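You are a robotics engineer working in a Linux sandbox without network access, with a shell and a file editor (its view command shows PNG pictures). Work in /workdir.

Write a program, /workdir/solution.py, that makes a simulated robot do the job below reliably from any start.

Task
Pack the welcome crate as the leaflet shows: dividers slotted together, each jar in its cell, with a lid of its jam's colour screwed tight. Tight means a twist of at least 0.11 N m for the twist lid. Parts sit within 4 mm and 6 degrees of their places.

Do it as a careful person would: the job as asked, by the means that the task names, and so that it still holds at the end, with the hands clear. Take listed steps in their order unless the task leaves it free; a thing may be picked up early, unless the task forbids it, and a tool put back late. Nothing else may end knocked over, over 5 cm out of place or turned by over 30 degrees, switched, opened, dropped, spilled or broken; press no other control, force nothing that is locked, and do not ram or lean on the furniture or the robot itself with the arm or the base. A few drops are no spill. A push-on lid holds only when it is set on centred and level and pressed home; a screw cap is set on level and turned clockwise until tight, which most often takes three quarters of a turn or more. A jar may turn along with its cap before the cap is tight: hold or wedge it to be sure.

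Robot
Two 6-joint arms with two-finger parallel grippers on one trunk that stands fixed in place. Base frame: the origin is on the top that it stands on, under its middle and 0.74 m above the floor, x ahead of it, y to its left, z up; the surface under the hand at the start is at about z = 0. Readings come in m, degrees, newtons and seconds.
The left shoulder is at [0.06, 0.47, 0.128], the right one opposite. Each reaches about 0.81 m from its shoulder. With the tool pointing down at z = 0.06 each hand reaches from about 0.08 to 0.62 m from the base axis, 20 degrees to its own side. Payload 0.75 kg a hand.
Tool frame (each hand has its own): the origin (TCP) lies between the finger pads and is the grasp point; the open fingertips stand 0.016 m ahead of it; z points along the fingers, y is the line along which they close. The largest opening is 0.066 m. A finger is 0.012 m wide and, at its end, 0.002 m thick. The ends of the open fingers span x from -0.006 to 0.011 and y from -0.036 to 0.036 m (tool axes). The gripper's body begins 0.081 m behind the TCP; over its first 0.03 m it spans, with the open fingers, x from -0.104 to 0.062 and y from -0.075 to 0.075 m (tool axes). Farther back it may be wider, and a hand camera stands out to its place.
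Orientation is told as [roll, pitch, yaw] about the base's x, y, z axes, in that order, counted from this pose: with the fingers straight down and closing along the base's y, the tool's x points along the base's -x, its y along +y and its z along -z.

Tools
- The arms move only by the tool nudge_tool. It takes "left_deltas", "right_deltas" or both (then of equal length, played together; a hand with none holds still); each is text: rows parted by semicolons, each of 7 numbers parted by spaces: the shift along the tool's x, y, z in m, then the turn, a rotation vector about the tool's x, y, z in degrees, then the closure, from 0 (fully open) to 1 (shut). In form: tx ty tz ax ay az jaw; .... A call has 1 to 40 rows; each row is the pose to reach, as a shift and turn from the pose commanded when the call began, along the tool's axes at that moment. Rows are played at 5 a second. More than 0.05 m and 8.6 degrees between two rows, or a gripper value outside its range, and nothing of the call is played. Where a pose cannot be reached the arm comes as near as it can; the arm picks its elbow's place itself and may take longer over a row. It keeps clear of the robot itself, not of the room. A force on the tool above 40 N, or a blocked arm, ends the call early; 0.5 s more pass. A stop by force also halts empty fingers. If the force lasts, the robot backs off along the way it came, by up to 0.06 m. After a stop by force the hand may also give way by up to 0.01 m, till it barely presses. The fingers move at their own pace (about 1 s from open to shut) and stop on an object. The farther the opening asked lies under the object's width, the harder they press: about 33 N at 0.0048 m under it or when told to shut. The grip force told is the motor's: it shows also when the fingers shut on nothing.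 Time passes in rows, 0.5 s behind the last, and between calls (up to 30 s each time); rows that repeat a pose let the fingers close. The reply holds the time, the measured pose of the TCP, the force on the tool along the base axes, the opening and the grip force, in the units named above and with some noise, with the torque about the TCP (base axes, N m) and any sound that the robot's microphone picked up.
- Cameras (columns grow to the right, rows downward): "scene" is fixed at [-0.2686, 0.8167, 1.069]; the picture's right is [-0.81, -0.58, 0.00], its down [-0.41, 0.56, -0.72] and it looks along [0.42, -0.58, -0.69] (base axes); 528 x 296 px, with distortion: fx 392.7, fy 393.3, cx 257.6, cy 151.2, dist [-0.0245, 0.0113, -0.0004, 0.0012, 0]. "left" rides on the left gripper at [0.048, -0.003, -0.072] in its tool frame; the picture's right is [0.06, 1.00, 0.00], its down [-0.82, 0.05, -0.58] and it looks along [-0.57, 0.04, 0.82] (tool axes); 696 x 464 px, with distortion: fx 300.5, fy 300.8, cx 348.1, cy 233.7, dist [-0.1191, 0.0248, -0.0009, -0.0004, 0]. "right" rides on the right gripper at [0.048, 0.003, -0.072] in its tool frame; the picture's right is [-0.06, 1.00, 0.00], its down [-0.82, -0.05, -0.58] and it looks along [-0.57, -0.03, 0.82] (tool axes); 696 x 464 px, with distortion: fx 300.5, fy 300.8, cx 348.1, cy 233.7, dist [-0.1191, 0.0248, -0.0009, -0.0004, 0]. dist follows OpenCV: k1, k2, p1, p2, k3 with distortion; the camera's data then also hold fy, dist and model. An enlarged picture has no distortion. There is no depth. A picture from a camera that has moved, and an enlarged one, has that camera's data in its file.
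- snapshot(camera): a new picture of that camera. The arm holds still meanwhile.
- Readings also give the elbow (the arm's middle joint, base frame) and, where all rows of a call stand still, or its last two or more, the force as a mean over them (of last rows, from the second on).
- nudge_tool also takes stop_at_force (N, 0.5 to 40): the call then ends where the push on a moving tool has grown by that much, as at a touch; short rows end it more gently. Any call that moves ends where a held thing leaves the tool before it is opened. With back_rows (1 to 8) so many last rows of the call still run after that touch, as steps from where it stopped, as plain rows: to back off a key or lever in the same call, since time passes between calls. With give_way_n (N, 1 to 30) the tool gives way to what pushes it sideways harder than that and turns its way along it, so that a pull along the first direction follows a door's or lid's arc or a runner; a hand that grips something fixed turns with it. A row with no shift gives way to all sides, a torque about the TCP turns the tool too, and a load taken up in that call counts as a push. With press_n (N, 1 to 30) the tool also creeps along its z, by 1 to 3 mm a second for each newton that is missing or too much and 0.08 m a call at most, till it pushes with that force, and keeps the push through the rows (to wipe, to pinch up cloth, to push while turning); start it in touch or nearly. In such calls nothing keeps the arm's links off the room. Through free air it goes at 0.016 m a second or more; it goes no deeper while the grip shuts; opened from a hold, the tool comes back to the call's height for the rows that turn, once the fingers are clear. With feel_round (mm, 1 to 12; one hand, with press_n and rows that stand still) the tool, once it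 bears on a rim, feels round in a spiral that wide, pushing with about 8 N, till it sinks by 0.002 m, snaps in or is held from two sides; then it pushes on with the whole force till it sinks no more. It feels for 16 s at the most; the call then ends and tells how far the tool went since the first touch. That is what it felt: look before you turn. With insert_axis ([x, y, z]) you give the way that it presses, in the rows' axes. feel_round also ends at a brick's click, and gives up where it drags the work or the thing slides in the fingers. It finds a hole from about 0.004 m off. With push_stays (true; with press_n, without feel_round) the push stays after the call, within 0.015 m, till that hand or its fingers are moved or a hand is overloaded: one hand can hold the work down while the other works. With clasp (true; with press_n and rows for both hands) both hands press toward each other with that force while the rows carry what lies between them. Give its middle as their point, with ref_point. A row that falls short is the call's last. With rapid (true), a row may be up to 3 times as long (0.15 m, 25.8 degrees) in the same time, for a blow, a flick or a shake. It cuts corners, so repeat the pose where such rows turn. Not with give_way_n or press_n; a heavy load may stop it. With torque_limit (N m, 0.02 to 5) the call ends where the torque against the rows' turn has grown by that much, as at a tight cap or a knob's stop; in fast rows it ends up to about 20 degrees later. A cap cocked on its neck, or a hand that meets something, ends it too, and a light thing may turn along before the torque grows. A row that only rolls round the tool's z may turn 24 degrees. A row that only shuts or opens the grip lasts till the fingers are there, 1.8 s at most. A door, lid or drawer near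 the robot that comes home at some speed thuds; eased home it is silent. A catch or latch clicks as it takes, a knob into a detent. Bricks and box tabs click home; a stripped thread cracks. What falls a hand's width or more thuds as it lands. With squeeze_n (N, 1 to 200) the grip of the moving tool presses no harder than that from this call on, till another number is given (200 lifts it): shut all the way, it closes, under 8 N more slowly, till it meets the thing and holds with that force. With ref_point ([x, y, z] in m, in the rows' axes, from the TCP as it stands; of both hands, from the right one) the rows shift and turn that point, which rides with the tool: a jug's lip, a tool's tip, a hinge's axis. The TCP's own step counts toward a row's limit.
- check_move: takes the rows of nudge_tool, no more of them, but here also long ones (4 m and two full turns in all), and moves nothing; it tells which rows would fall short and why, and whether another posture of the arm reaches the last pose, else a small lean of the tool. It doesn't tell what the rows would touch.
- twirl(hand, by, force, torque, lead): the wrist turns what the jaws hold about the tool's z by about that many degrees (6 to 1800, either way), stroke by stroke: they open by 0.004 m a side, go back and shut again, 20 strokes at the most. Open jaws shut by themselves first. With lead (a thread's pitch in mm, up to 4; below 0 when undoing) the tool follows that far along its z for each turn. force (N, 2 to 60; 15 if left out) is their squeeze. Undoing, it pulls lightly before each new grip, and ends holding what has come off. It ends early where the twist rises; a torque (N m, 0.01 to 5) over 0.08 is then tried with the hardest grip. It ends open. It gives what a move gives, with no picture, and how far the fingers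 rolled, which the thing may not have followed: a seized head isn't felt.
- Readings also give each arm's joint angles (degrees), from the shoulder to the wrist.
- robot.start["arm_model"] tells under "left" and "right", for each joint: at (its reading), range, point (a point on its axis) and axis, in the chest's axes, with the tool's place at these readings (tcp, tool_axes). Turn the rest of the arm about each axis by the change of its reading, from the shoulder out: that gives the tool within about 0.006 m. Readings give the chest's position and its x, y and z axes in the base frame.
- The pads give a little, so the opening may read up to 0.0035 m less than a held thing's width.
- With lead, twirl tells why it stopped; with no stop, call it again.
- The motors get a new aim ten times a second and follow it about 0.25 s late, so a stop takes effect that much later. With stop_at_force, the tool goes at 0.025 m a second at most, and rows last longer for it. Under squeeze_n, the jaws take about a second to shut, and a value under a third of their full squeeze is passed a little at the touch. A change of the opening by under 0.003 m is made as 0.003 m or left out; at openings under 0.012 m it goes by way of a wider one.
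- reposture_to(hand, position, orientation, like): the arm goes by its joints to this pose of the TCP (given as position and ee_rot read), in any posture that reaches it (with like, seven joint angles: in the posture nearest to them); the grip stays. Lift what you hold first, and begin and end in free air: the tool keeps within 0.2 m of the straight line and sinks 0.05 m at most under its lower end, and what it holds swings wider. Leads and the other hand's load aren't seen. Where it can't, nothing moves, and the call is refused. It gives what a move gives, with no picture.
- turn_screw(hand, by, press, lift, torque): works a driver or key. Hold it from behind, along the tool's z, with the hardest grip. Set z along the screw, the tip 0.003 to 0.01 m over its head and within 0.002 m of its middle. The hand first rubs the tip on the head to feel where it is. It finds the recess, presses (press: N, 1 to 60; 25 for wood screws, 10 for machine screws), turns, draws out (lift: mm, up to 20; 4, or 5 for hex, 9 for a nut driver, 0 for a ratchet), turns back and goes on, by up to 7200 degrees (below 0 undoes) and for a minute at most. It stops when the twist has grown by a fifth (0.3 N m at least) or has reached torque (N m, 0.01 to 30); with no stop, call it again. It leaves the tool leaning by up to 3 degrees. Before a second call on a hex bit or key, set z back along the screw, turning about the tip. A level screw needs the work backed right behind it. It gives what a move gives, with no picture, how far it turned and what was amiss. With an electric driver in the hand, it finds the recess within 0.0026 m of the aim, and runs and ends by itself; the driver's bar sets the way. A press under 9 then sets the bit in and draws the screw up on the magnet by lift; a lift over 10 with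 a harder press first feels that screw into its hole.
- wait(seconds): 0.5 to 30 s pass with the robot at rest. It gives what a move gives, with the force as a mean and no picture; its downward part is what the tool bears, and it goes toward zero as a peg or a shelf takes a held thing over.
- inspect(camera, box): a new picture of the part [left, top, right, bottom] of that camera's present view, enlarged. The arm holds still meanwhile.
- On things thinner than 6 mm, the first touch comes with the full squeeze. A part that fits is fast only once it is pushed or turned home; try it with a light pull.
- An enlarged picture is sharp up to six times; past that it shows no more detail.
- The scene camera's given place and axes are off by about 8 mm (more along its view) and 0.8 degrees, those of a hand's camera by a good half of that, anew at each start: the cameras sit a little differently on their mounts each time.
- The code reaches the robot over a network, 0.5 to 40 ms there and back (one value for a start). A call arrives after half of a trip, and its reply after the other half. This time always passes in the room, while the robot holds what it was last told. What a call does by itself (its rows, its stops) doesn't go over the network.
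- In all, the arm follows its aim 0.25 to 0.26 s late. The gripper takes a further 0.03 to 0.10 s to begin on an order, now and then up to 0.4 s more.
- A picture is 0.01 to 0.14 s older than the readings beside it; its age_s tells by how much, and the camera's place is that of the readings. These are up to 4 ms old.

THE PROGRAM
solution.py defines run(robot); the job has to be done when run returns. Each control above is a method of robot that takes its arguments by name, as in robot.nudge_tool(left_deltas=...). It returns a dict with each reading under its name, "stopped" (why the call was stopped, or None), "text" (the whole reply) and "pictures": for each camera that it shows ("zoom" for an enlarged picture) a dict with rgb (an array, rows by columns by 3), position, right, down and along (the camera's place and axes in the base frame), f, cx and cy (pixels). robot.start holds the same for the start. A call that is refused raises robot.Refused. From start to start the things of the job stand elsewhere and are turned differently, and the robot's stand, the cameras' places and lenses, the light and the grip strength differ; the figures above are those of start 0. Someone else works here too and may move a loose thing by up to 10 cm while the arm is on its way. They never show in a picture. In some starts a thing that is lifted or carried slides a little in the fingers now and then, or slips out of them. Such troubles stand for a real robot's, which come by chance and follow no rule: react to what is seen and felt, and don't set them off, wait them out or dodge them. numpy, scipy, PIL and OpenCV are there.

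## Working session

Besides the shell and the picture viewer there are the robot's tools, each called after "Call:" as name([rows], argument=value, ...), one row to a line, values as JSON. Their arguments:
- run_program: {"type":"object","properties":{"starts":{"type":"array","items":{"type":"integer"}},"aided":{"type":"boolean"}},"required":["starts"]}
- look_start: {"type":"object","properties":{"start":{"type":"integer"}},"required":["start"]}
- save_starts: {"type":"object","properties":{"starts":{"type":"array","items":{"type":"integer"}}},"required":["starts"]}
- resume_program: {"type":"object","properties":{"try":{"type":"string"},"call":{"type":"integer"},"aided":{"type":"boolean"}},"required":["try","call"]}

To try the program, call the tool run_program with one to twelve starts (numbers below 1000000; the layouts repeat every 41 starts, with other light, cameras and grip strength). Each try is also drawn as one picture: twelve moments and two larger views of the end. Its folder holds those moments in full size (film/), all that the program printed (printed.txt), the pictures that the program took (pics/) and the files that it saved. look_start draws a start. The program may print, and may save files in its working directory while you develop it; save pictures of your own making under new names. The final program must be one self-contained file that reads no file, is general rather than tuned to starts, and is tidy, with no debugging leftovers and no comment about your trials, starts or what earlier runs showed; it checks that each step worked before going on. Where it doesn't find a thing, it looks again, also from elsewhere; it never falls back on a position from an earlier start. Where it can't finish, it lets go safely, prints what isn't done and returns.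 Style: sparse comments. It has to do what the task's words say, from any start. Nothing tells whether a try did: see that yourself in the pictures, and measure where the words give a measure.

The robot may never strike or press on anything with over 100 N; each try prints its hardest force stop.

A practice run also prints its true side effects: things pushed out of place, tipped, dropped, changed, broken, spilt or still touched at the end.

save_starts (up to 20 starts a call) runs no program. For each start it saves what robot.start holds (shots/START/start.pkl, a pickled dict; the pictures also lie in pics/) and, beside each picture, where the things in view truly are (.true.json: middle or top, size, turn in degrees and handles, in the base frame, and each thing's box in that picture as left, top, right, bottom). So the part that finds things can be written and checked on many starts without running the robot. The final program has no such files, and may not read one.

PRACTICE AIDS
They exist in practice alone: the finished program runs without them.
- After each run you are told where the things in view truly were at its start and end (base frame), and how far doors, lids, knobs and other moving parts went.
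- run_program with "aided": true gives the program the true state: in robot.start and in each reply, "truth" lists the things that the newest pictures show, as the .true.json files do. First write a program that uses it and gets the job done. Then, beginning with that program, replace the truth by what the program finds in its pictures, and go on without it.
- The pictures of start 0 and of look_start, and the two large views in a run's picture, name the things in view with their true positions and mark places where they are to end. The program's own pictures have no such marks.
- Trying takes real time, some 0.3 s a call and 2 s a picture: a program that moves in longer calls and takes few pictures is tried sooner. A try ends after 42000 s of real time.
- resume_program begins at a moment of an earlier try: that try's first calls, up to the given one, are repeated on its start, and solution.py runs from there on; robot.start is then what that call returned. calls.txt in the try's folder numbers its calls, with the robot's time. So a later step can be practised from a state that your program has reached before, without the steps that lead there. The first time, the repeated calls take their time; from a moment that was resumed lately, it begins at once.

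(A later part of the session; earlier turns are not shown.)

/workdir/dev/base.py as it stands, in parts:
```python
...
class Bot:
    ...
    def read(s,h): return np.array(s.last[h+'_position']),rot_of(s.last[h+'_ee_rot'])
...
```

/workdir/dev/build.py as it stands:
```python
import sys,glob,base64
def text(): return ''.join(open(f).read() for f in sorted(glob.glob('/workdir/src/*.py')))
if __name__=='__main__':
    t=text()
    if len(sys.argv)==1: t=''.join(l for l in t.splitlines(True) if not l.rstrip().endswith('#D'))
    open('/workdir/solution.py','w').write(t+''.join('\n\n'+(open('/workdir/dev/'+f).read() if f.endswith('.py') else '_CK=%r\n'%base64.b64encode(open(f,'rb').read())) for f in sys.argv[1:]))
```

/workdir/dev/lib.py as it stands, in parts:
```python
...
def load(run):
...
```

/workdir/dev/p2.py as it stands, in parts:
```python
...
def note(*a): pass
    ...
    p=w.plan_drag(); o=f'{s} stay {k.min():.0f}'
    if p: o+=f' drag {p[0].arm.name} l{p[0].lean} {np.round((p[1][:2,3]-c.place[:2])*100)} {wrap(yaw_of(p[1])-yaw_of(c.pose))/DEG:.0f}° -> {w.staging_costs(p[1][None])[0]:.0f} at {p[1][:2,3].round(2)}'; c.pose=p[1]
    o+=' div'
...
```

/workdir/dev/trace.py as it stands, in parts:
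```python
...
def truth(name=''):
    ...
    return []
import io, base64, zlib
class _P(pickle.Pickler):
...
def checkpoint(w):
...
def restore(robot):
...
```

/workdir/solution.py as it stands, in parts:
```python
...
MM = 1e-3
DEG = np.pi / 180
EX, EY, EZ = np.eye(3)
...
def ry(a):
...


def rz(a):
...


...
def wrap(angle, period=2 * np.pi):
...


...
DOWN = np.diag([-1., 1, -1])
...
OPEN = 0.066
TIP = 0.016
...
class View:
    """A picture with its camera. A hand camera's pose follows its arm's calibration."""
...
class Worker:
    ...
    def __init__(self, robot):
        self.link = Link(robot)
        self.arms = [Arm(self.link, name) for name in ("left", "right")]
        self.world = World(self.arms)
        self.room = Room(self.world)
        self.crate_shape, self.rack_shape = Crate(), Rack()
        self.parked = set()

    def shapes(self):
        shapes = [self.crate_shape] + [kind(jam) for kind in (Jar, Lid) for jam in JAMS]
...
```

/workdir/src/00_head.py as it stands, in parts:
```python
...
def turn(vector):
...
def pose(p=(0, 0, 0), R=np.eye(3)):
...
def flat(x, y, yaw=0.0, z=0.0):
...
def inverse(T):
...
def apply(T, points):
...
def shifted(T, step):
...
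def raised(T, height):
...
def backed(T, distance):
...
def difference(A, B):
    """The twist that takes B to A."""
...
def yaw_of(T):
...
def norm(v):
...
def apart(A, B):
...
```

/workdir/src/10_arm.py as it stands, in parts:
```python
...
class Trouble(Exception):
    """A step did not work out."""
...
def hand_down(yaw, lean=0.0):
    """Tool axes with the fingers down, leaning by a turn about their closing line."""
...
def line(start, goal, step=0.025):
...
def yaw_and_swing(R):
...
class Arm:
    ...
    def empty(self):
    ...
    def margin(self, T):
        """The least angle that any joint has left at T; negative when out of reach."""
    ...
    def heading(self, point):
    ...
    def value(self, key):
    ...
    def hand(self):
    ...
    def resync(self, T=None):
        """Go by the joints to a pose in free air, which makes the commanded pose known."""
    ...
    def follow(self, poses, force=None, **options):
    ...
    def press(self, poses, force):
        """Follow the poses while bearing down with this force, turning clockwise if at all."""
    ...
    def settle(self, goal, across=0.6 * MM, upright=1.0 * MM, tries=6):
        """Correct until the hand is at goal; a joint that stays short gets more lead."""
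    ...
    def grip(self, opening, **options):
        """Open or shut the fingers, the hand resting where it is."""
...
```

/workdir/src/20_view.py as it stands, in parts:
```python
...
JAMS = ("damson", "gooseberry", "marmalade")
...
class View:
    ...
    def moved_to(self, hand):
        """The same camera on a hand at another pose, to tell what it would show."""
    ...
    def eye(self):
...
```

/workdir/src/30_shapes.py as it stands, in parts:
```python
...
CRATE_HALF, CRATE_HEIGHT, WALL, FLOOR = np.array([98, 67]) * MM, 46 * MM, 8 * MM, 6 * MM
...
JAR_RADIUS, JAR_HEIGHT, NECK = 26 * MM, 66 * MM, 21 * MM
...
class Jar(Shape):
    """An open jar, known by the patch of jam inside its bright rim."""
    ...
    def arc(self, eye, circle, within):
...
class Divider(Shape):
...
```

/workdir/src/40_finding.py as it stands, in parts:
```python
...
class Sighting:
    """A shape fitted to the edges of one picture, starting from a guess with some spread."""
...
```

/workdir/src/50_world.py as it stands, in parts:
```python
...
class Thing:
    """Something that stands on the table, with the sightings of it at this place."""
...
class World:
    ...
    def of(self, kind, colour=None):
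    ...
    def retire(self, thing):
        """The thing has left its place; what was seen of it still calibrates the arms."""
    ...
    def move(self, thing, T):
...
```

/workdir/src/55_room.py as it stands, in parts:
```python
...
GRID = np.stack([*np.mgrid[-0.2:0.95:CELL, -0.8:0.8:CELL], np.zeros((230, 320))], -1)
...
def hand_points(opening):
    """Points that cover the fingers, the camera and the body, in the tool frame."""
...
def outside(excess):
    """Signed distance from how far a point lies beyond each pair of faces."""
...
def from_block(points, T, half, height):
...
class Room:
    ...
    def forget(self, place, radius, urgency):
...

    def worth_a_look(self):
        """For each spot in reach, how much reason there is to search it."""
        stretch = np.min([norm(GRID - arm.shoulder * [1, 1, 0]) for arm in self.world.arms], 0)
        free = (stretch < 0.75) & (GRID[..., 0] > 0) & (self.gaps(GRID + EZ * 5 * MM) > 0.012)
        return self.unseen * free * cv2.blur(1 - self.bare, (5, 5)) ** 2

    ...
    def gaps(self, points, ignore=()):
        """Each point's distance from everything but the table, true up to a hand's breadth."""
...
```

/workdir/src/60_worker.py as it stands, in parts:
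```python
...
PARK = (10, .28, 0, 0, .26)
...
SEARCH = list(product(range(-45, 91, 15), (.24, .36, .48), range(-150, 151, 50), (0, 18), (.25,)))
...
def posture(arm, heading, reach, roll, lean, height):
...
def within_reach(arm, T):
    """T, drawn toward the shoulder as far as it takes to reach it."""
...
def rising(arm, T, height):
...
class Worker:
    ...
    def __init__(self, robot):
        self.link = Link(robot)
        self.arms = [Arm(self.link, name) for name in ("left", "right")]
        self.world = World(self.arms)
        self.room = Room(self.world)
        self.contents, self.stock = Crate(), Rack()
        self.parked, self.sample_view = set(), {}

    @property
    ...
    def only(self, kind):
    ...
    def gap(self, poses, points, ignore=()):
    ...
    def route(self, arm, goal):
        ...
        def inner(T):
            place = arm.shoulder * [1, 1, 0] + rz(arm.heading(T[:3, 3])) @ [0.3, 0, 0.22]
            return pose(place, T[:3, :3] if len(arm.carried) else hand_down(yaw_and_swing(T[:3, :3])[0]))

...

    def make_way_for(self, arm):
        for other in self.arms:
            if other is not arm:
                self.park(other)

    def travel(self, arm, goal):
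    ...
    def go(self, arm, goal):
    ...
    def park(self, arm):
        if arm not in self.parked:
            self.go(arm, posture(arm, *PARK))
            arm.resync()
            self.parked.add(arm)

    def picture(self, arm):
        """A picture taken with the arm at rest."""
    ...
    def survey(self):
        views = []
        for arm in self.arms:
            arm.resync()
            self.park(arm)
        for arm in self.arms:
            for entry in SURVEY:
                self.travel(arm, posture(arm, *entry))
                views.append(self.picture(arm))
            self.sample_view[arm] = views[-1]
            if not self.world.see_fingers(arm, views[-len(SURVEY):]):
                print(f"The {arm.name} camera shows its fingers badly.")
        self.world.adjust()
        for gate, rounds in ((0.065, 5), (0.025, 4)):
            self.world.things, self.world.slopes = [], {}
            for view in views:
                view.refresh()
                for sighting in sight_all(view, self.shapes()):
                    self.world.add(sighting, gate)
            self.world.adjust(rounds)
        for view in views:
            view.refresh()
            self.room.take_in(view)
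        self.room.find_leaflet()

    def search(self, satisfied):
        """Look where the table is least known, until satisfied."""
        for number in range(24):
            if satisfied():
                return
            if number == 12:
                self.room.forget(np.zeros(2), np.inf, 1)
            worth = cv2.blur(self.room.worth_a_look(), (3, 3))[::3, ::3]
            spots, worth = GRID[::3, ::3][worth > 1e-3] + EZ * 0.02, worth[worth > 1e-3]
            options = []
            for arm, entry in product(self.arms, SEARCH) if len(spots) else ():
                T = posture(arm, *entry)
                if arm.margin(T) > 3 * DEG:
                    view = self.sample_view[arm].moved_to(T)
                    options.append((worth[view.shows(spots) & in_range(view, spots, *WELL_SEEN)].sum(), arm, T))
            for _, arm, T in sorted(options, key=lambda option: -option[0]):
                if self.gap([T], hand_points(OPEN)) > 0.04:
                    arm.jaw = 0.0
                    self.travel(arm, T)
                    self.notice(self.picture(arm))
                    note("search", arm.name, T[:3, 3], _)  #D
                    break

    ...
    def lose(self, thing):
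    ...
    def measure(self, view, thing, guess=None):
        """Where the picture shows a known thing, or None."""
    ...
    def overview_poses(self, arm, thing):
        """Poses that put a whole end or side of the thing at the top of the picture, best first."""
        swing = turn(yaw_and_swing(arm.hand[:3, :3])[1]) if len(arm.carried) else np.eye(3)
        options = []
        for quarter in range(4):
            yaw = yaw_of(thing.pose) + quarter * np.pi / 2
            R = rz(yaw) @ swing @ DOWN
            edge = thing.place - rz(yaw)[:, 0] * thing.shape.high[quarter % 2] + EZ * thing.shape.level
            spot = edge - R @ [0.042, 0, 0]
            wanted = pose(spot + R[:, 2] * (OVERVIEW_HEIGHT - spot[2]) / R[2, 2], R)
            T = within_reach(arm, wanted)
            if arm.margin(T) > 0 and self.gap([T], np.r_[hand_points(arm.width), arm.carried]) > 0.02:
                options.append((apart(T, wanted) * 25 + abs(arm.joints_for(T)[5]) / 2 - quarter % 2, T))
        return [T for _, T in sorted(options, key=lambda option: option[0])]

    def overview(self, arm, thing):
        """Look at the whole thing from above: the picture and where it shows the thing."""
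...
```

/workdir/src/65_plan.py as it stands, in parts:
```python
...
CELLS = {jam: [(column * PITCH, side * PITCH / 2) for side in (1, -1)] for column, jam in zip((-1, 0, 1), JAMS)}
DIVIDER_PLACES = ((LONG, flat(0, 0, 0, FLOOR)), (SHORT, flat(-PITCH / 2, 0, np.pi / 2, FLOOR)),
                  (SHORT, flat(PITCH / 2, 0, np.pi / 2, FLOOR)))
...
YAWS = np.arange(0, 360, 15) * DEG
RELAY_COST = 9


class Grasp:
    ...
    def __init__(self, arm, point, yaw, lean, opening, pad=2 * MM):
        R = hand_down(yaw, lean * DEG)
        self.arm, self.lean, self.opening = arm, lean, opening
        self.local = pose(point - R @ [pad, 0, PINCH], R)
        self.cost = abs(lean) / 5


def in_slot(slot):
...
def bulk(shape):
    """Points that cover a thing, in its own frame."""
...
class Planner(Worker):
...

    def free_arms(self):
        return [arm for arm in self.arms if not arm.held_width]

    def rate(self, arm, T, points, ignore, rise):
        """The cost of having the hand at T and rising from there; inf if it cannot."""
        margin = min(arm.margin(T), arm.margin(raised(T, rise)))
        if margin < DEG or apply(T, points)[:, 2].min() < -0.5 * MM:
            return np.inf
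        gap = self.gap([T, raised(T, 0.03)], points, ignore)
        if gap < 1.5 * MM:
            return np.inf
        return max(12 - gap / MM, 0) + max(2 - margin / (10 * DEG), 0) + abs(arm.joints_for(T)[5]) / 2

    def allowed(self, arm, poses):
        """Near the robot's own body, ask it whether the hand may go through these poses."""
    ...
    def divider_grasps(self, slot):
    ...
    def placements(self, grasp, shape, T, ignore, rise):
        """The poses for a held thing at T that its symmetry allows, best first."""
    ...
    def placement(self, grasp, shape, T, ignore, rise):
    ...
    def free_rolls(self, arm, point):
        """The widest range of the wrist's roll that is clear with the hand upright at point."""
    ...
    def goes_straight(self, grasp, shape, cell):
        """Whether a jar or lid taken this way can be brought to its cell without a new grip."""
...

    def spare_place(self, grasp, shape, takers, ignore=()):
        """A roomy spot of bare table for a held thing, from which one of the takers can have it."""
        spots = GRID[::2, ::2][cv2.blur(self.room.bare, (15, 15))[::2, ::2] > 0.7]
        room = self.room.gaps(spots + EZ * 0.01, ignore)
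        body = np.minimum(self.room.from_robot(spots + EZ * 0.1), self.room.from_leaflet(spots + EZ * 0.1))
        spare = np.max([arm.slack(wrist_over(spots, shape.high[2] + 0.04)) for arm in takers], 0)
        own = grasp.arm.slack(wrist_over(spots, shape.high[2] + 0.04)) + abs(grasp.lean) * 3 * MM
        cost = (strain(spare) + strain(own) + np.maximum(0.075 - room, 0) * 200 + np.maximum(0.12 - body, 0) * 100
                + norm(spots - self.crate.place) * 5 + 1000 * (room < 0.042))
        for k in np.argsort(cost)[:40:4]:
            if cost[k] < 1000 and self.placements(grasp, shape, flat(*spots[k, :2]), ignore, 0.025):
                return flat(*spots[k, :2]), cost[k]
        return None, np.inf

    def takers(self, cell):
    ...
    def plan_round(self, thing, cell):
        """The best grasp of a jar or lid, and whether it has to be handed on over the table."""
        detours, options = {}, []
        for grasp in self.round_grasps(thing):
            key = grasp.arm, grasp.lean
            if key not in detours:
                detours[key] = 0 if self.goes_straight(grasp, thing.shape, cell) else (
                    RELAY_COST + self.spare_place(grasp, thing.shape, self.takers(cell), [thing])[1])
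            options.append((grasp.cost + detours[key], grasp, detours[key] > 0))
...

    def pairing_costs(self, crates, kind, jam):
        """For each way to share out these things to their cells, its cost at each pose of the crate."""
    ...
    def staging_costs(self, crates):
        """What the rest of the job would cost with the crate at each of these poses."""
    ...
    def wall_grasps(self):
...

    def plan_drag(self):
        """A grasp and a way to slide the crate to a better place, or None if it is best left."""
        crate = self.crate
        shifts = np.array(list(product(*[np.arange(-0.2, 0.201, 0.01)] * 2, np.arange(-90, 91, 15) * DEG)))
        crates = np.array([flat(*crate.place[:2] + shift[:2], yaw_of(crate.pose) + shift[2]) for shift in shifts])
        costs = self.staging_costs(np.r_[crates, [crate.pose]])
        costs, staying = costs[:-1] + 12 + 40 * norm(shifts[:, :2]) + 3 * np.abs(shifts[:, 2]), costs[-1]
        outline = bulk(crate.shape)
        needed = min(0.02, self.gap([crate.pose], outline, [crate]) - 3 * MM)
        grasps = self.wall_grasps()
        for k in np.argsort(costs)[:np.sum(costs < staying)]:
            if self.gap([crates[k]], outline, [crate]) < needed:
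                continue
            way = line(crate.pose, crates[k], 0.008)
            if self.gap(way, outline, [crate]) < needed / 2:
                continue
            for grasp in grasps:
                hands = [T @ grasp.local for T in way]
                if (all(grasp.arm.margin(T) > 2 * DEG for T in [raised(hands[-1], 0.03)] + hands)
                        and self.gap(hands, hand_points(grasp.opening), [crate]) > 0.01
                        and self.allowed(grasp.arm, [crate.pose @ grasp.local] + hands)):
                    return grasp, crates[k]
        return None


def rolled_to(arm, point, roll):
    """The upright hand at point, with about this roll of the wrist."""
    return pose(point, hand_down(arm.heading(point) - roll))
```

View /workdir/view/m.png

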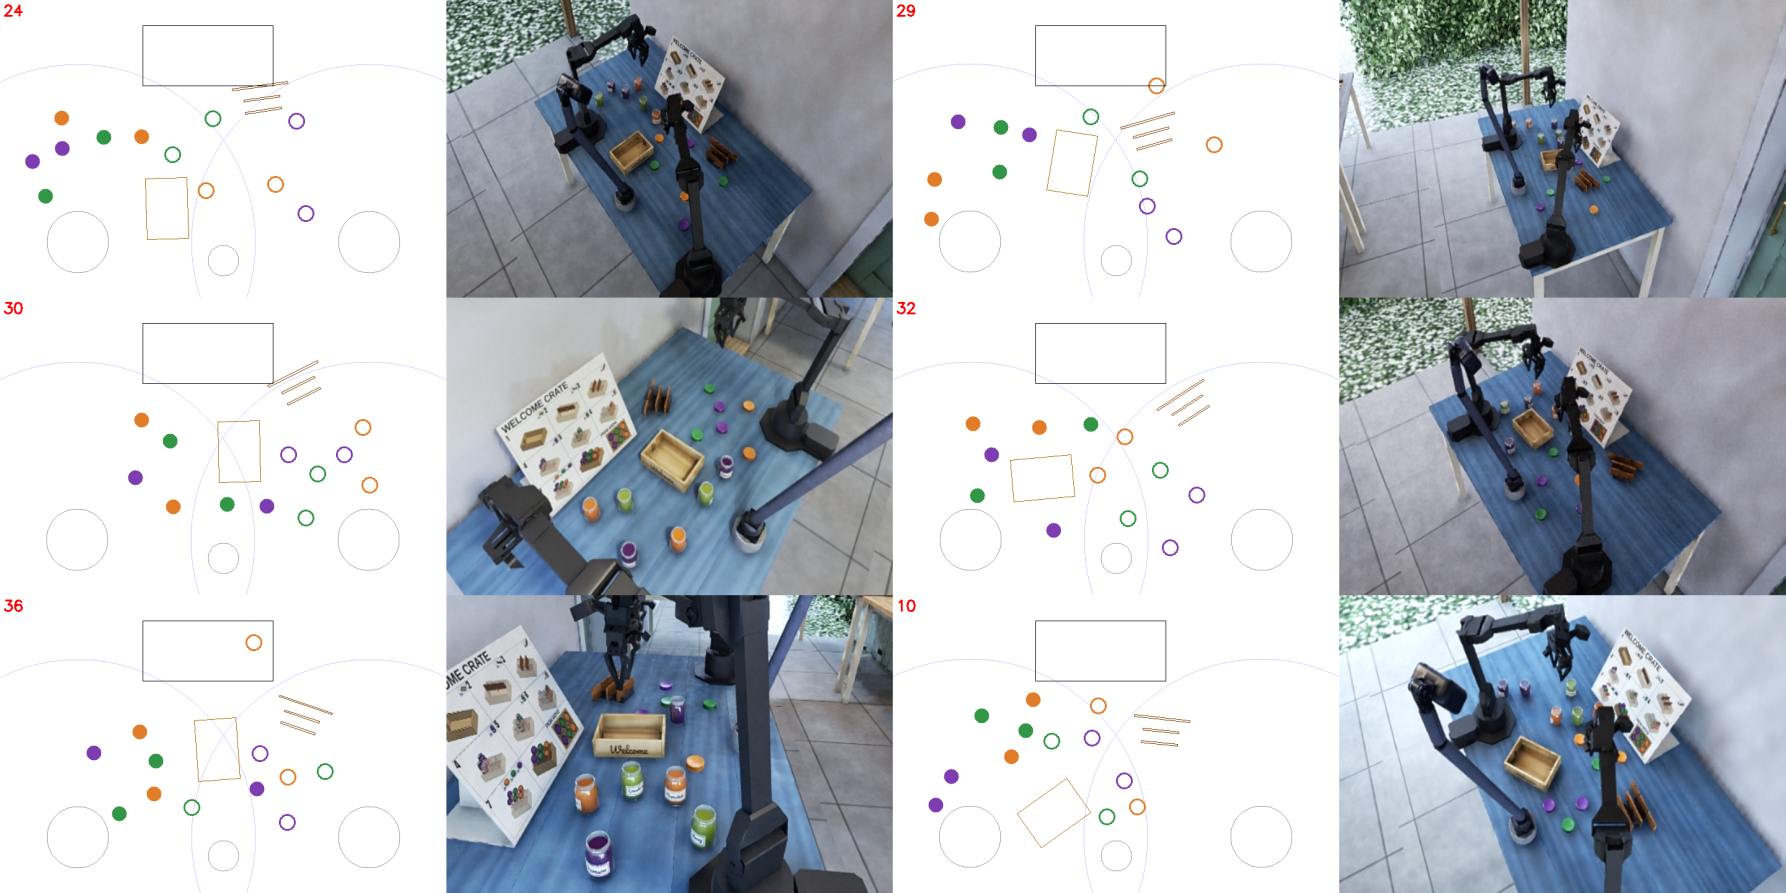

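```bash
cd /workdir && python - <<'EOF'
import re
p='src/65_plan.py'; s=open(p).read()
a=s.index('    def plan_drag(self):'); b=s.index('def rolled_to')
s=s[:a]+'''    def plan_drag(self):
        """A grasp, a better place to slide the crate to and the things in its way; None to leave it."""
        crate, loose = self.crate, self.world.of("jar") + self.world.of("lid")
        shifts = np.array(list(product(*[np.arange(-0.2, 0.201, 0.01)] * 2, np.arange(-90, 91, 15) * DEG)))
        crates = np.array([flat(*crate.place[:2] + shift[:2], yaw_of(crate.pose) + shift[2]) for shift in shifts])
        blocking = np.zeros((len(loose), len(shifts)), bool)
        for (k, thing), share in product(enumerate(loose), np.linspace(1 / 8, 1, 8)):
            x, y = (thing.place[:2] - crate.place[:2] - share * shifts[:, :2]).T
            yaw = yaw_of(crate.pose) + share * shifts[:, 2]
            local = np.c_[x * np.cos(yaw) + y * np.sin(yaw), y * np.cos(yaw) - x * np.sin(yaw)]
            blocking[k] |= outside(np.abs(local) - CRATE_HALF) < JAR_RADIUS + 0.006 + 0.012 * share
        costs = self.staging_costs(np.r_[crates, [crate.pose]])
        costs = (costs[:-1] - costs[-1] + DRAG_COST + 40 * norm(shifts[:, :2]) + 3 * np.abs(shifts[:, 2])
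                 + DRAG_COST * blocking.sum(0))
        outline = bulk(crate.shape)
        needed = min(0.02, self.gap([crate.pose], outline, [crate] + loose) - 3 * MM)
        grasps = self.wall_grasps()
        for k in np.argsort(costs)[:np.sum(costs < 0)]:
            if self.gap([crates[k]], outline, [crate] + loose) < needed:
                continue
            way = line(crate.pose, crates[k], 0.008)
            if self.gap(way, outline, [crate] + loose) < needed / 2:
                continue
            blockers = [thing for thing, blocks in zip(loose, blocking[:, k]) if blocks]
            for grasp in grasps:
                hands = [T @ grasp.local for T in way]
                if (all(grasp.arm.margin(T) > 2 * DEG for T in [raised(hands[-1], 0.03)] + hands)
                        and self.gap(hands, hand_points(grasp.opening), [crate] + blockers) > 0.01
                        and self.allowed(grasp.arm, [crate.pose @ grasp.local] + hands)):
                    return grasp, crates[k], blockers
        return None


'''+s[b:]
s=s.replace('RELAY_COST = 9\n','RELAY_COST, DRAG_COST = 9, 14\n')
s=s.replace('''    def spare_place(self, grasp, shape, takers, ignore=()):
        """A roomy spot of bare table for a held thing, from which one of the takers can have it."""
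        spots = GRID[::2, ::2][cv2.blur(self.room.bare, (15, 15))[::2, ::2] > 0.7]
        room = self.room.gaps(spots + EZ * 0.01, ignore)
''','''    def spare_place(self, grasp, shape, takers, ignore=(), crate_way=()):
        """A roomy spot of bare table for a held thing, from which one of the takers can have it."""
        spots = GRID[::2, ::2][cv2.blur(self.room.bare, (15, 15))[::2, ::2] > 0.7]
        room = np.min([self.room.gaps(spots + EZ * 0.01, ignore)]
                      + [from_block(spots, T, CRATE_HALF + 0.01, 1) for T in crate_way], 0)
''')
s=s.replace('''        gap = self.gap([T, raised(T, 0.03)], points, ignore)
''','''        gap = self.gap([T, raised(T, 0.03), backed(T, 0.04)], points, ignore)
''')
open(p,'w').write(s)

p='src/60_worker.py'; s=open(p).read()
s=s.replace('''            self.go(arm, posture(arm, *PARK))
''','''            T = posture(arm, *PARK)
            self.go(arm, pose(T[:3, 3], rz(yaw_of(T @ pose(R=DOWN))) @ self.swing(arm) @ DOWN))
''')
s=s.replace('''    def make_way_for(self, arm):''','''    def swing(self, arm):
        """The lean that the hand has to keep for its load to stay upright."""
        return turn(yaw_and_swing(arm.hand[:3, :3])[1]) if arm.held_width else np.eye(3)

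    def free_arms(self):
        return [arm for arm in self.arms if not arm.held_width]

    def make_way_for(self, arm):''')
s=s.replace('''        swing = turn(yaw_and_swing(arm.hand[:3, :3])[1]) if len(arm.carried) else np.eye(3)
        options = []''','''        options = []''').replace("R = rz(yaw) @ swing @ DOWN","R = rz(yaw) @ self.swing(arm) @ DOWN")
s=s.replace("product(self.arms, SEARCH) if len(spots)","product(self.free_arms(), SEARCH) if len(spots)")
s=s.replace('''            return pose(place, T[:3, :3] if len(arm.carried) else hand_down(yaw_and_swing(T[:3, :3])[0]))''','''            return pose(place, T[:3, :3] if arm.held_width else hand_down(yaw_and_swing(T[:3, :3])[0]))''')
open(p,'w').write(s)
p='src/65_plan.py'; s=open(p).read()
s=s.replace('''    def free_arms(self):
        return [arm for arm in self.arms if not arm.held_width]

''','')
open(p,'w').write(s)
EOF
cat > src/70_handling.py <<'EOF'


# ---------------------------------------------------------------- taking and setting down

GRIP_WIDTH = {"jar": (38, 46), "lid": (44, 51), "divider": (2, 8), "crate": (4, 10)}
RELEASE = {"jar": 0.054, "lid": 0.055, "divider": 0.022, "crate": 0.03}
IN_HAND = {"jar": (3, 1, 2, 1.5, 2, 1), "lid": (3, 1, 1, 1, 3, 1), "divider": (2, 1, .7, .5, 1, 1)}
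LAG = 3.5 * MM
SEATED_LID = FLOOR + JAR_HEIGHT - 6 * MM
TIGHT_TOP = FLOOR + JAR_HEIGHT + 3.5 * MM
TIGHT = 0.16


class Handler(Planner):
    """The single moves of the job, each aimed by a fresh look."""

    def lower(self, arm, poses):
        """Go down through the poses one by one; False where something holds the hand back."""
        for T in poses:
            for _ in range(2):
                if not arm.follow([T]):
                    return False
                note("  lower", difference(arm.hand, T)[:3] * 1e3, "Fz", arm.value("force")[2])  #D
                if arm.hand[2, 3] - T[2, 3] < LAG:
                    break
            else:
                return False
        return True

    def withdraw(self, arm, height):
        arm.follow(rising(arm, arm.hand, height))

    def locate(self, arm, thing):
        """Look from where the hand is, and from above if that tells too little."""
        before, back = thing.pose, arm.hand
        view = self.picture(arm)
        if arm.held_width:
            self.check_hold(view)
        found = self.measure(view, thing)
        if found is None or thing.sightings[-1].doubt[:2].max() > 1.2 * MM:
            if not thing.shape.period:
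                self.lose(thing)
                raise Trouble(f"the {thing.colour} {thing.kind} is no longer where it was")
            found = self.overview(arm, thing)[1]
            if apart(found, before) < 0.012:
                self.travel(arm, back)
        if norm(difference(found, before) * [1, 1, 0, 0, 0, 0.1]) > 0.012:
            raise Trouble(f"the {thing.kind} has been moved")
        return found

    def grab(self, thing, grasp, kind, seat=np.eye(4)):
        """Close the fingers on a thing, or on its part at seat; the pose of what they hold."""
        arm, local = grasp.arm, seat @ grasp.local
        self.make_way_for(arm)
        arm.jaw = 1 - grasp.opening / OPEN
        self.travel(arm, within_reach(arm, backed(thing.pose @ local, 0.08)))
        arm.follow(line(arm.hand, backed(self.locate(arm, thing) @ local, 0.035)))
        T = self.locate(arm, thing)
        if self.lower(arm, [backed(T @ local, depth) for depth in (0.024, 0.012, 0)]):
            error = arm.settle(T @ local, tries=4)
            arm.grip(0)
            note("grab", kind, arm.name, grasp.lean, error * 1e3, "width %.1f" % (arm.width * 1e3))  #D
            if GRIP_WIDTH[kind][0] < arm.width / MM < GRIP_WIDTH[kind][1]:
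                return T @ seat
            arm.grip(grasp.opening)
        arm.follow(line(arm.hand, backed(arm.hand, 0.04)))
        raise Trouble(f"the fingers missed the {kind}")

    def lift(self, grasp, shape, T, height):
        arm = grasp.arm
        held = inverse(arm.hand) @ T
        held[1, 3] -= apply(held, grasp.point * [0, 0, 1])[1]
        grasp.shape, self.hold = shape, grasp
        arm.held_width, arm.load = arm.width, 1.8 * (shape.kind == "jar")
        self.holding(held)
        arm.follow([within_reach(arm, P) for P in line(arm.hand, raised(arm.hand, height), 0.01)])
        self.check_hold(self.picture(arm))

    def holding(self, held):
        self.hold.local = inverse(held)
        self.hold.arm.carried = apply(held, bulk(self.hold.shape))

    def check_hold(self, view):
        """Follow the held thing if it has shifted in the fingers."""
        shape, held = self.hold.shape, inverse(self.hold.local)
        spread = np.multiply(IN_HAND[shape.kind], [MM] * 3 + [DEG] * 3)
        sighting = Sighting(view.moved_to(np.eye(4)), shape, held, spread, 3 * MM)
        d = difference(sighting.pose, held); note("in hand", shape.kind, "%.2f %.2f" % (sighting.agrees, sighting.seen), d[:3] * 1e3, d[3:] / DEG, "doubt", sighting.doubt * ([1e3] * 3 + [57] * 3), "w %.1f" % (view.opening * 1e3), true_hold(self, view))  #D
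        if sighting.agrees > 0.8 and shape.kind == "lid":
            self.holding(sighting.pose)

    def take_divider(self, place):
        slot = max(self.stock.holds)
        shape, rack = Divider(self.stock.holds[slot]), self.only("rack")
        for grasp in self.divider_grasps(slot):
            T = rack.pose @ in_slot(slot) @ grasp.local
            if (self.placements(grasp, shape, self.crate.pose @ place, [self.crate], 0.07)
                    and self.allowed(grasp.arm, [backed(T, 0.06), T])):
                T = self.grab(rack, grasp, "divider", in_slot(slot))
                del self.stock.holds[slot]
                self.world.move(rack, rack.pose)
                return self.lift(grasp, shape, T, 0.05)
        raise Trouble("no hand can bring the divider to the crate")

    def take(self, thing, grasp):
        T = self.grab(thing, grasp, thing.kind)
        self.world.retire(thing)
        self.room.vacate(thing.place)
        self.lift(grasp, thing.shape, T, 0.025)

    def let_go(self, height=0.03):
        arm = self.hold.arm
        arm.empty()
        arm.grip(RELEASE[self.hold.shape.kind])
        self.hold = None
        self.withdraw(arm, height)

    def held_pose(self):
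        return self.hold.arm.hand @ inverse(self.hold.local)

    def set_aside(self, takers, crate_way=()):
        """Stand the held thing on a free spot of the table."""
        hold, arm = self.hold, self.hold.arm
        T = self.spare_place(hold, hold.shape, takers, crate_way=crate_way)[0]
        if T is None:
            raise Trouble(f"there is no room to put the {hold.shape.kind} down")
        T = self.placement(hold, hold.shape, T, (), 0.025)
        self.travel(arm, raised(T @ hold.local, 0.025))
        self.check_hold(self.picture(arm))
        if not self.lower(arm, [raised(T @ hold.local, height) for height in (0.014, 0.006, 0)]):
            self.room.forget(T[:3, 3], 0.05, 30)
            raise Trouble("something is in the way on the table")
        arm.press([T @ hold.local], 1)
        self.world.things.append(Thing(hold.shape, self.held_pose()))
        self.let_go()

    def drag(self, grasp, goal):
        """Slide the crate over the table by one of its walls."""
        arm, crate = grasp.arm, self.crate
        T = self.grab(crate, grasp, "crate")
        local = inverse(T) @ arm.hand
        if arm.follow([P @ local for P in line(T, goal, 0.008)]):
            arm.settle(goal @ local, 2 * MM, 2 * MM)
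        T = arm.hand @ inverse(local)
        self.room.vacate(crate.place, 0.11)
        self.world.move(crate, flat(*T[:2, 3], yaw_of(T)))
        arm.grip(RELEASE["crate"])
        self.withdraw(arm, 0.04)
        arm.jaw = 0.0
        self.overview(arm, crate)

    def hover(self, place, rise, height):
        """Bring the held thing over its place in the crate; that place, as seen from there."""
        hold, arm, crate = self.hold, self.hold.arm, self.crate
        local = inverse(crate.pose) @ self.placement(hold, hold.shape, crate.pose @ place, [crate], rise)
        self.travel(arm, within_reach(arm, raised(crate.pose @ local @ hold.local, height)))
        return self.locate(arm, crate) @ local

    def confirm_seat(self, place, entered):
        """Let go if the held thing has reached its place; else draw it out again."""
        arm, crate = self.hold.arm, self.crate
        if entered:
            T = self.held_pose()
            arm.press([shifted(arm.hand, EZ * (FLOOR - T[2, 3]))] * 2, 3)
            view = self.picture(arm)
            self.check_hold(view)
            self.world.move(crate, crate.pose)
            found = self.measure(view, crate)
            miss = self.held_pose()[:3, 3] - ((crate.pose if found is None else found) @ place)[:3, 3]
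            note("seat", miss * 1e3, "F", arm.value("force"))  #D
            if norm(miss[:2]) < 6 * MM and abs(miss[2]) < 3 * MM:
                return self.let_go(0.05)
        self.withdraw(arm, 0.08 - self.held_pose()[2, 3])
        raise Trouble(f"the {self.hold.shape.kind} did not go home")

    def insert_divider(self, place):
        """Dip one end in, bring it against the wall, level the divider and slide it down."""
        hold, arm = self.hold, self.hold.arm
        seat = self.hover(place, 0.07, 0.075)

        def at(x, low, high, side):
            slope = ry(side * np.arcsin((high - low) * MM / hold.shape.length))
            return seat @ pose((side * x * MM, 0, (low + high) / 2 * MM - FLOOR), slope) @ hold.local

        dip = hold.shape.length / MM / 10
        side = max((1, -1), key=lambda side: arm.margin(at(-4, 54, 54 + dip, side)))
        first, *rest = [at(*step, side) for step in (
            (-4, 54, 54 + dip), (-4, 42, 42 + dip), (2, 42, 42 + dip), (2, 42, 42 + dip / 2), (2, 41, 41),
            (2, 32, 32), (2, 24, 24), (2, 16, 16), (2, 6, 6))]
        arm.follow(line(arm.hand, first))
        arm.settle(first)
        self.confirm_seat(place, self.lower(arm, rest))

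    def insert_jar(self, cell):
        hold, arm = self.hold, self.hold.arm
        place = flat(*cell, 0, FLOOR)
        seat = self.hover(place, 0.05, 0.075) @ hold.local
        for offset in np.array([(0, 0, 0), (2, 0, 0), (-2, 0, 0), (0, 2, 0), (0, -2, 0)]) * MM:
            T = shifted(seat, seat[:3, :3] @ offset * [1, 1, 0])
            arm.follow(line(arm.hand, raised(T, 0.046)))
            arm.settle(raised(T, 0.046), upright=2 * MM)
            entered = self.lower(arm, [raised(T, height * MM) for height in (39, 32, 22, 10, 0)])
            if entered:
                break
            self.withdraw(arm, FLOOR + 0.046 - self.held_pose()[2, 3])
        self.confirm_seat(place, entered)

    def jar_in(self, view, cell):
        """Where the picture shows the mouth of the jar in this cell, or None."""
        guess = self.crate.pose @ flat(*cell, 0, FLOOR)
        spread = np.array([3 * MM, 3 * MM, 1 * MM, 0.3 * DEG, 0.3 * DEG, 1])
        sighting = Sighting(view, Jar(jam_of(cell)), guess, spread, 4 * MM, clear=view.clear)
        note("jar in cell", "%.2f %.2f" % (sighting.agrees, sighting.seen), difference(sighting.pose, guess)[:3] * 1e3, sighting.doubt[:3] * 1e3)  #D
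        if sighting.agrees > 0.7 and sighting.doubt[:2].max() < 1.2 * MM:
            return apply(sighting.pose, EZ * JAR_HEIGHT) * [1, 1, 0]
        return None

    def aim_lid(self, cell, roll):
        """Look past the held lid at its jar; the pose in which the lid rests on the neck."""
        hold, arm = self.hold, self.hold.arm
        centre = apply(self.crate.pose, (*cell, SEATED_LID))
        yaw = arm.heading(centre) - roll - yaw_and_swing(hold.local[:3, :3])[0]
        above = raised(pose(centre, rz(yaw)) @ hold.local, 0.05)
        looks = [within_reach(arm, above @ pose((-0.018, side * 0.058, 0))) for side in (1, -1)]
        for T in sorted(looks, key=lambda T: -min(arm.margin(T), self.gap([T], hand_points(OPEN)) * 5)):
            self.travel(arm, T)
            view = self.picture(arm)
            self.check_hold(view)
            found = self.jar_in(view, cell)
            if found is not None:
                return pose(found + EZ * SEATED_LID, rz(yaw))
        self.overview(arm, self.crate)
        raise Trouble("the jar is not where it was")

    def screw_on(self, cell):
        """Set the lid on its jar and run it down, short of tight; the free twist and the angle."""
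        hold, arm = self.hold, self.hold.arm
        first, last = self.free_rolls(arm, apply(self.crate.pose, (*cell, 0.083)))
        seat = self.aim_lid(cell, first)
        arm.follow(line(arm.hand, raised(seat @ hold.local, 0.013)))
        arm.settle(raised(seat @ hold.local, 0.013), upright=2 * MM)
        if not self.lower(arm, [raised(seat @ hold.local, height * MM) for height in (8, 4, 0)]):
            self.withdraw(arm, 0.03)
            raise Trouble("the lid did not go onto the neck")
        arm.press([seat @ hold.local] * 2, 5)
        note("lid on", difference(self.held_pose(), seat)[:3] * 1e3, true_cell(self, cell))  #D
        twists = []
        for angles in np.array_split(np.arange(6 * DEG, min(last - first, 255 * DEG), 6 * DEG), 6):
            moved = arm.press([seat @ flat(0, 0, -angle, -angle / 130 / DEG * MM) @ hold.local for angle in angles], 5)
            twists.append(arm.twist())
            note("  run %.0f twist %.3f" % (angles[-1] / DEG, twists[-1]), arm.value("ft_torque")[2], difference(self.held_pose(), seat)[:3] * 1e3, "Fz", arm.value("force")[2], true_cell(self, cell))  #D
            if not moved or twists[-1] > twists[0] + 0.07:
                break
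        self.free_twist[arm] = min(np.median(twists), 0.08)
        self.let_go(0.022)
        return seat[:3, 3], angles[-1]

    def tighten(self, arm, centre, done):
        """Bear on the lid with the fingertips, so that the jar stays put, and twist it tight."""
        point = centre * [1, 1, 0] + EZ * (TIGHT_TOP + TIP)
        first, last = self.free_rolls(arm, point)
        first, free = max(first, last - 200 * DEG), self.free_twist[arm]
        for force in (10, 13, 16, 16):
            arm.jaw = 1 - 0.037 / OPEN
            start = rolled_to(arm, point, first)
            arm.follow(arm.arc(arm.hand, raised(start, 0.016)))
            arm.settle(raised(start, 0.009), upright=2 * MM)
            arm.follow([raised(start, 3 * MM), start])
            arm.press([start] * 2, force)
            note("top", difference(arm.hand, start)[:3] * 1e3, "Fz", arm.value("force")[2], "w %.1f" % (arm.width * 1e3))  #D
            roll, firm, dragging = first, 0, 0
            while roll < last - 8 * DEG and firm < 3 and dragging < 7:
                step = min((24 if done < 230 * DEG and not dragging else 8) * DEG, last - roll)
                moved = arm.press([rolled_to(arm, point, roll + step * k / 2) for k in (1, 2, 2)], force)
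                roll, done, twist = roll + step, done + step, arm.twist() - free
                note("  tighten %.0f twist %.3f" % (done / DEG, twist), arm.value("ft_torque")[2], difference(arm.hand, start)[:3] * 1e3, "Fz", arm.value("force")[2], true_cell(self, apply(inverse(self.crate.pose), point)[:2]))  #D
                firm, dragging = firm + (twist > TIGHT), dragging + (twist > TIGHT / 3)
                if not moved:
                    break
            height = arm.hand[2, 3] - point[2]
            self.withdraw(arm, 0.02)
            if firm >= 2 and abs(height) < 3 * MM:
                return
            if arm.adrift:
                arm.resync()
        raise Trouble("the lid would not go tight")


def jam_of(cell):
    return next(jam for jam in JAMS if cell in CELLS[jam])
EOF
cat > src/80_packer.py <<'EOF'


# ---------------------------------------------------------------- the job

ATTEMPTS = 7


class Packer(Handler):
    """Goes through the leaflet's steps, and takes up again any that did not work."""

    def __init__(self, robot):
        super().__init__(robot)
        self.staged_at, self.loose_lid, self.free_twist = None, None, {}

    def open_cells(self, kind, jam):
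        return [cell for cell in CELLS[jam] if cell not in getattr(self.contents, kind + "s")]

    def missing(self):
        names = [kind for kind in ("crate", "rack")[:1 + bool(self.stock.holds)] if not self.world.of(kind)]
        held = self.hold and (self.hold.shape.kind, self.hold.shape.colour)
        for kind, jam in product(("jar", "lid"), JAMS):
            if len(self.world.of(kind, jam)) + (held == (kind, jam)) < len(self.open_cells(kind, jam)):
                names.append(f"{jam} {kind}")
        return names

    def take_stock(self):
        self.search(lambda: not self.missing())
        if self.missing():
            raise Trouble("not found: " + ", ".join(self.missing()))

    def stage_crate(self):
        """Slide the crate to where the arms can work in it, unless it stands well enough."""
        crate = self.crate
        if self.staged_at is not None and norm(difference(crate.pose, self.staged_at) * [1, 1, 0, 0, 0, .1]) < 0.03:
            return
        if not self.contents.jars:
            facings = np.array([crate.pose, crate.pose @ flat(0, 0, np.pi)])
            crate.pose = facings[self.staging_costs(facings).argmin()]
        plan = self.plan_drag()
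        note("stage", crate.place, yaw_of(crate.pose) / DEG, self.staging_costs(crate.pose[None]), plan and (plan[0].arm.name, plan[1][:2, 3], yaw_of(plan[1]) / DEG, len(plan[2])))  #D
        if plan:
            grasp, goal, blockers = plan
            if blockers and self.hold:
                return
            for thing in blockers:
                self.take(thing, self.plan_round(thing, None)[0])
                self.set_aside(self.arms, line(crate.pose, goal, 0.02))
            self.drag(grasp, goal)
        self.staged_at = crate.pose

    def pack_divider(self, number):
        place = DIVIDER_PLACES[number][1]
        if not self.hold:
            self.take_divider(place)
        arm = self.hold.arm
        self.insert_divider(place)
        self.contents.dividers.append(place)
        arm.jaw = 0.0
        self.overview(arm, self.crate)

    def fetch(self, kind, jam):
        """Get a jar or lid into a hand that can bring it to a cell; that cell."""
        for _ in range(4):
            if self.hold:
                shape = self.hold.shape
                wanted = (shape.kind, shape.colour) == (kind, jam)
                cells = sorted(self.open_cells(kind, jam), key=lambda cell: cell != self.hold.cell)
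                if wanted and self.goes_straight(self.hold, shape, cells[0]):
                    return cells[0]
                self.set_aside(self.takers(cells[0]) if wanted else self.arms)
            costs = self.pairing_costs(self.crate.pose[None], kind, jam)
            thing, cell = min(costs, key=lambda pairs: costs[pairs][0])[0]
            grasp = self.plan_round(thing, cell)[0]
            grasp.cell = cell
            self.take(thing, grasp)
        raise Trouble(f"no hand can bring the {jam} {kind} to its cell")

    def pack_jar(self, jam):
        cell = self.fetch("jar", jam)
        arm = self.hold.arm
        self.insert_jar(cell)
        self.contents.jars.append(cell)
        arm.jaw = 0.0
        self.jar_in(self.picture(arm), cell)
        self.overview(arm, self.crate)

    def pack_lid(self, jam):
        if not self.loose_lid:
            cell = self.fetch("lid", jam)
            arm = self.hold.arm
            self.loose_lid = arm, *self.screw_on(cell)
            self.contents.lids.append(cell)
        arm = self.loose_lid[0]
        self.tighten(*self.loose_lid)
        self.loose_lid = None
        arm.jaw = 0.0
        self.overview(arm, self.crate)

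    def steps(self):
        """What is left to do, in the leaflet's order."""
        contents = self.contents
        steps = [(f"divider {k + 1}", self.pack_divider, k) for k in range(len(contents.dividers), 3)]
        steps += [(f"{jam} jar", self.pack_jar, jam) for jam in JAMS for _ in self.open_cells("jar", jam)]
        steps += [("tightening a lid", self.pack_lid, None)] * bool(self.loose_lid)
        return steps + [(f"{jam} lid", self.pack_lid, jam) for jam in JAMS for _ in self.open_cells("lid", jam)]

    def pack(self):
        self.survey()
        failures, left = 0, len(self.steps())
        while self.steps() and failures < ATTEMPTS:
            name, step, argument = self.steps()[0]
            note("=====", name, "t", self.link.last["clock"]); checkpoint(self)  #D
            try:
                self.take_stock()
                self.stage_crate()
                step(argument)
                note("done", name, true_crate())  #D
            except Trouble as trouble:
                print(f"{name}: {trouble}")
                note("TROUBLE", name, trouble)  #D
                failures += 1
                if self.hold and not self.hold.arm.held_width:
                    self.room.forget(self.hold.arm.hand[:3, 3], 0.2, 30)
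                    self.hold = None
            if len(self.steps()) < left:
                failures, left = 0, len(self.steps())

    def finish(self):
        """Put down what is still held, and take the hands away."""
        if self.hold:
            try:
                self.set_aside(self.arms)
            except Trouble as trouble:
                print(trouble)
        for arm in self.arms:
            self.park(arm)


def run(robot):
    packer = Packer(robot)
    for part in (packer.pack, packer.finish):
        try:
            part()
        except Trouble as trouble:
            print(trouble)
    undone = [name for name, _, _ in packer.steps()]
    print("Not done: " + ", ".join(undone) if undone else "The crate is packed.")
EOF
python - <<'EOF'
p='/workdir/src/65_plan.py'; s=open(p).read()
s=s.replace('''        self.arm, self.lean, self.opening = arm, lean, opening
''','''        self.arm, self.point, self.lean, self.opening = arm, point, lean, opening
''').replace('''        self.cost = abs(lean) / 5
''','''        self.cost, self.shape, self.cell = abs(lean) / 5, None, None
''')
s=s.replace('''            if key not in detours:
                detours[key] = 0 if self.goes_straight(grasp, thing.shape, cell) else (''','''            if key not in detours:
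                detours[key] = 0 if cell is None or self.goes_straight(grasp, thing.shape, cell) else (''')
open(p,'w').write(s)
p='/workdir/src/55_room.py'; s=open(p).read()
s=s.replace('''    def worth_a_look(self):''','''    def vacate(self, place, radius=0.04):
        self.bare[norm(GRID[..., :2] - place[:2]) < radius] = 1

    def worth_a_look(self):''')
open(p,'w').write(s)
p='/workdir/dev/p2.py'; s=open(p).read()
s=s.replace("at {p[1][:2,3].round(2)}'; c.pose=p[1]","at {p[1][:2,3].round(2)} blockers {len(p[2])}'; c.pose=p[1]")
open(p,'w').write(s)
EOF
python dev/p2.py 32 24 10 2 37; python - <<'EOF'
import json; print(json.load(open('/workdir/shots/0/pics/000_scene.true.json'))['things'][:3])
EOF
```

```text
32 stay 3051 drag left l0 [  0. -20.] 45° -> 16 at [0.26 0.04] blockers 1 div NONE NONE r0/24 jar l l lR l l l lid r-10R r l r NONE[0.27 0.06] r 16s
24 stay 60 drag left l0 [  8. -19.] 0° -> 21 at [ 0.25 -0.01] blockers 1 div NONE r0/24 NONE jar l l l lR l l lid r r l10R l NONE[0.22 0.06] r 14s
10 stay 3023 drag left l0 [ 6. -7.] 0° -> 31 at [0.2  0.13] blockers 0 div r-20/-6 r20/31 r-10/-33 jar l l l l l l lid l l l l l l10R 16s
2 stay 31 div r0/-2 r0/-24 r0/-24 jar r r-20 l-10 l-20 l l lid r r r r r rR 14s
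37 stay 4049 drag right l0 [-17.   2.] 15° -> 11 at [ 0.27 -0.04] blockers 1 div r0/50 NONE r0/24 jar r r l l20 l l-10 lid r r r r r r-10R 15s
[{'name': 'welcome crate', 'centre': [0.311, -0.047, 0.023], 'size': [0.196, 0.134, 0.046], 'yaw': -90.0, 'tilt': 0, 'foot_top_z': [0.0, 0.046], 'box': [260, 139, 299, 192]}, {'name': 'long divider', 'centre': [0.475, -0.341, 0.027], 'size': [0.179, 0.006, 0.038], 'yaw': -120.0, 'tilt': 0, 'foot_top_z': [0.008, 0.046], 'box': [276, 99, 295, 109]}, {'name': 'short divider', 'centre': [0.44, -0.321, 0.027], 'size': [0.117, 0.006, 0.038], 'yaw': -120.0, 'tilt': 0, 'foot_top_z': [0.008, 0.046], 'box': [272, 106, 293, 118]}]
```

```bash
cd /workdir && python - <<'EOF'
p='/workdir/src/80_packer.py'; s=open(p).read()
s=s.replace('''        self.survey()
        failures''','''        failures''').replace("for part in (packer.pack, packer.finish):","for part in (packer.survey, packer.pack, packer.finish):")
open(p,'w').write(s)
p='/workdir/src/60_worker.py'; s=open(p).read()
s=s.replace("        self.parked, self.sample_view = set(), {}\n","""        self.parked = set()
        self.sample_view = {arm: View(robot.start["pictures"][arm.name], arm) for arm in self.arms}
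""").replace("            self.sample_view[arm] = views[-1]\n","")
open(p,'w').write(s)
p='/workdir/dev/trace.py'; s=open(p).read()
s=s.replace("import io, base64, zlib",'''def true_hold(w, view):
    h = w.hold; P = view.hand @ inverse(h.local); c = apply(P, EZ * h.shape.high[2] / 2)
    T = sorted(truth(h.shape.kind), key=lambda t: norm(t['centre'] - c))
    if not T: return ''
    return 'TRUE %s tilt %s' % (np.round(view.hand[:3, :3].T @ (T[0]['centre'] - c) * 1e3, 1), T[0]['tilt'])
def true_cell(w, cell):
    c = apply(w.crate.pose, (*cell, 0)); T = [t for t in truth() if norm((t['centre'] - c)[:2]) < .02 and t['centre'][2] > .03]
    j = [t for t in T if 'jar' in t['name']]; l = [t for t in T if 'lid' in t['name']]
    if not (j and l): return ''
    return 'TRUE lid %s t%s jar y%.0f rel %.0f' % (np.round(np.subtract(l[0]['centre'], j[0]['centre']) * 1e3), l[0]['tilt'], j[0]['yaw'], (j[0]['yaw'] - l[0]['yaw']) % 360)
def true_crate():
    c = truth('crate')
    if not c: return ''
    c = c[0]; C = flat(*c['centre'][:2], c['yaw'] * DEG); o = 'TRUE'
    for t in truth():
        if t is not c and norm(np.subtract(t['centre'], c['centre'])[:2]) < .1:
            p = apply(inverse(C), t['centre']) * 1e3; d = 'divider' in t['name']
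            o += ' %s(%.0f,%.0f,%.0f%s%s)' % (t['name'][-3:], *p, ' y%.0f' % (wrap((t['yaw'] - c['yaw']) * DEG, np.pi / 2) / DEG) if d else '', ' t%s' % t['tilt'] if t['tilt'] else '')
    return o
import io, base64, zlib''')
open(p,'w').write(s)
open('/workdir/dev/resume.py','w').write('''def run(robot):
    packer = restore(robot)
    packer.pack(); packer.finish(); print(packer.steps())
''')
EOF
python dev/build.py trace.py && python -c "import ast;ast.parse(open('/workdir/solution.py').read())"
```

```text
(no output)
```

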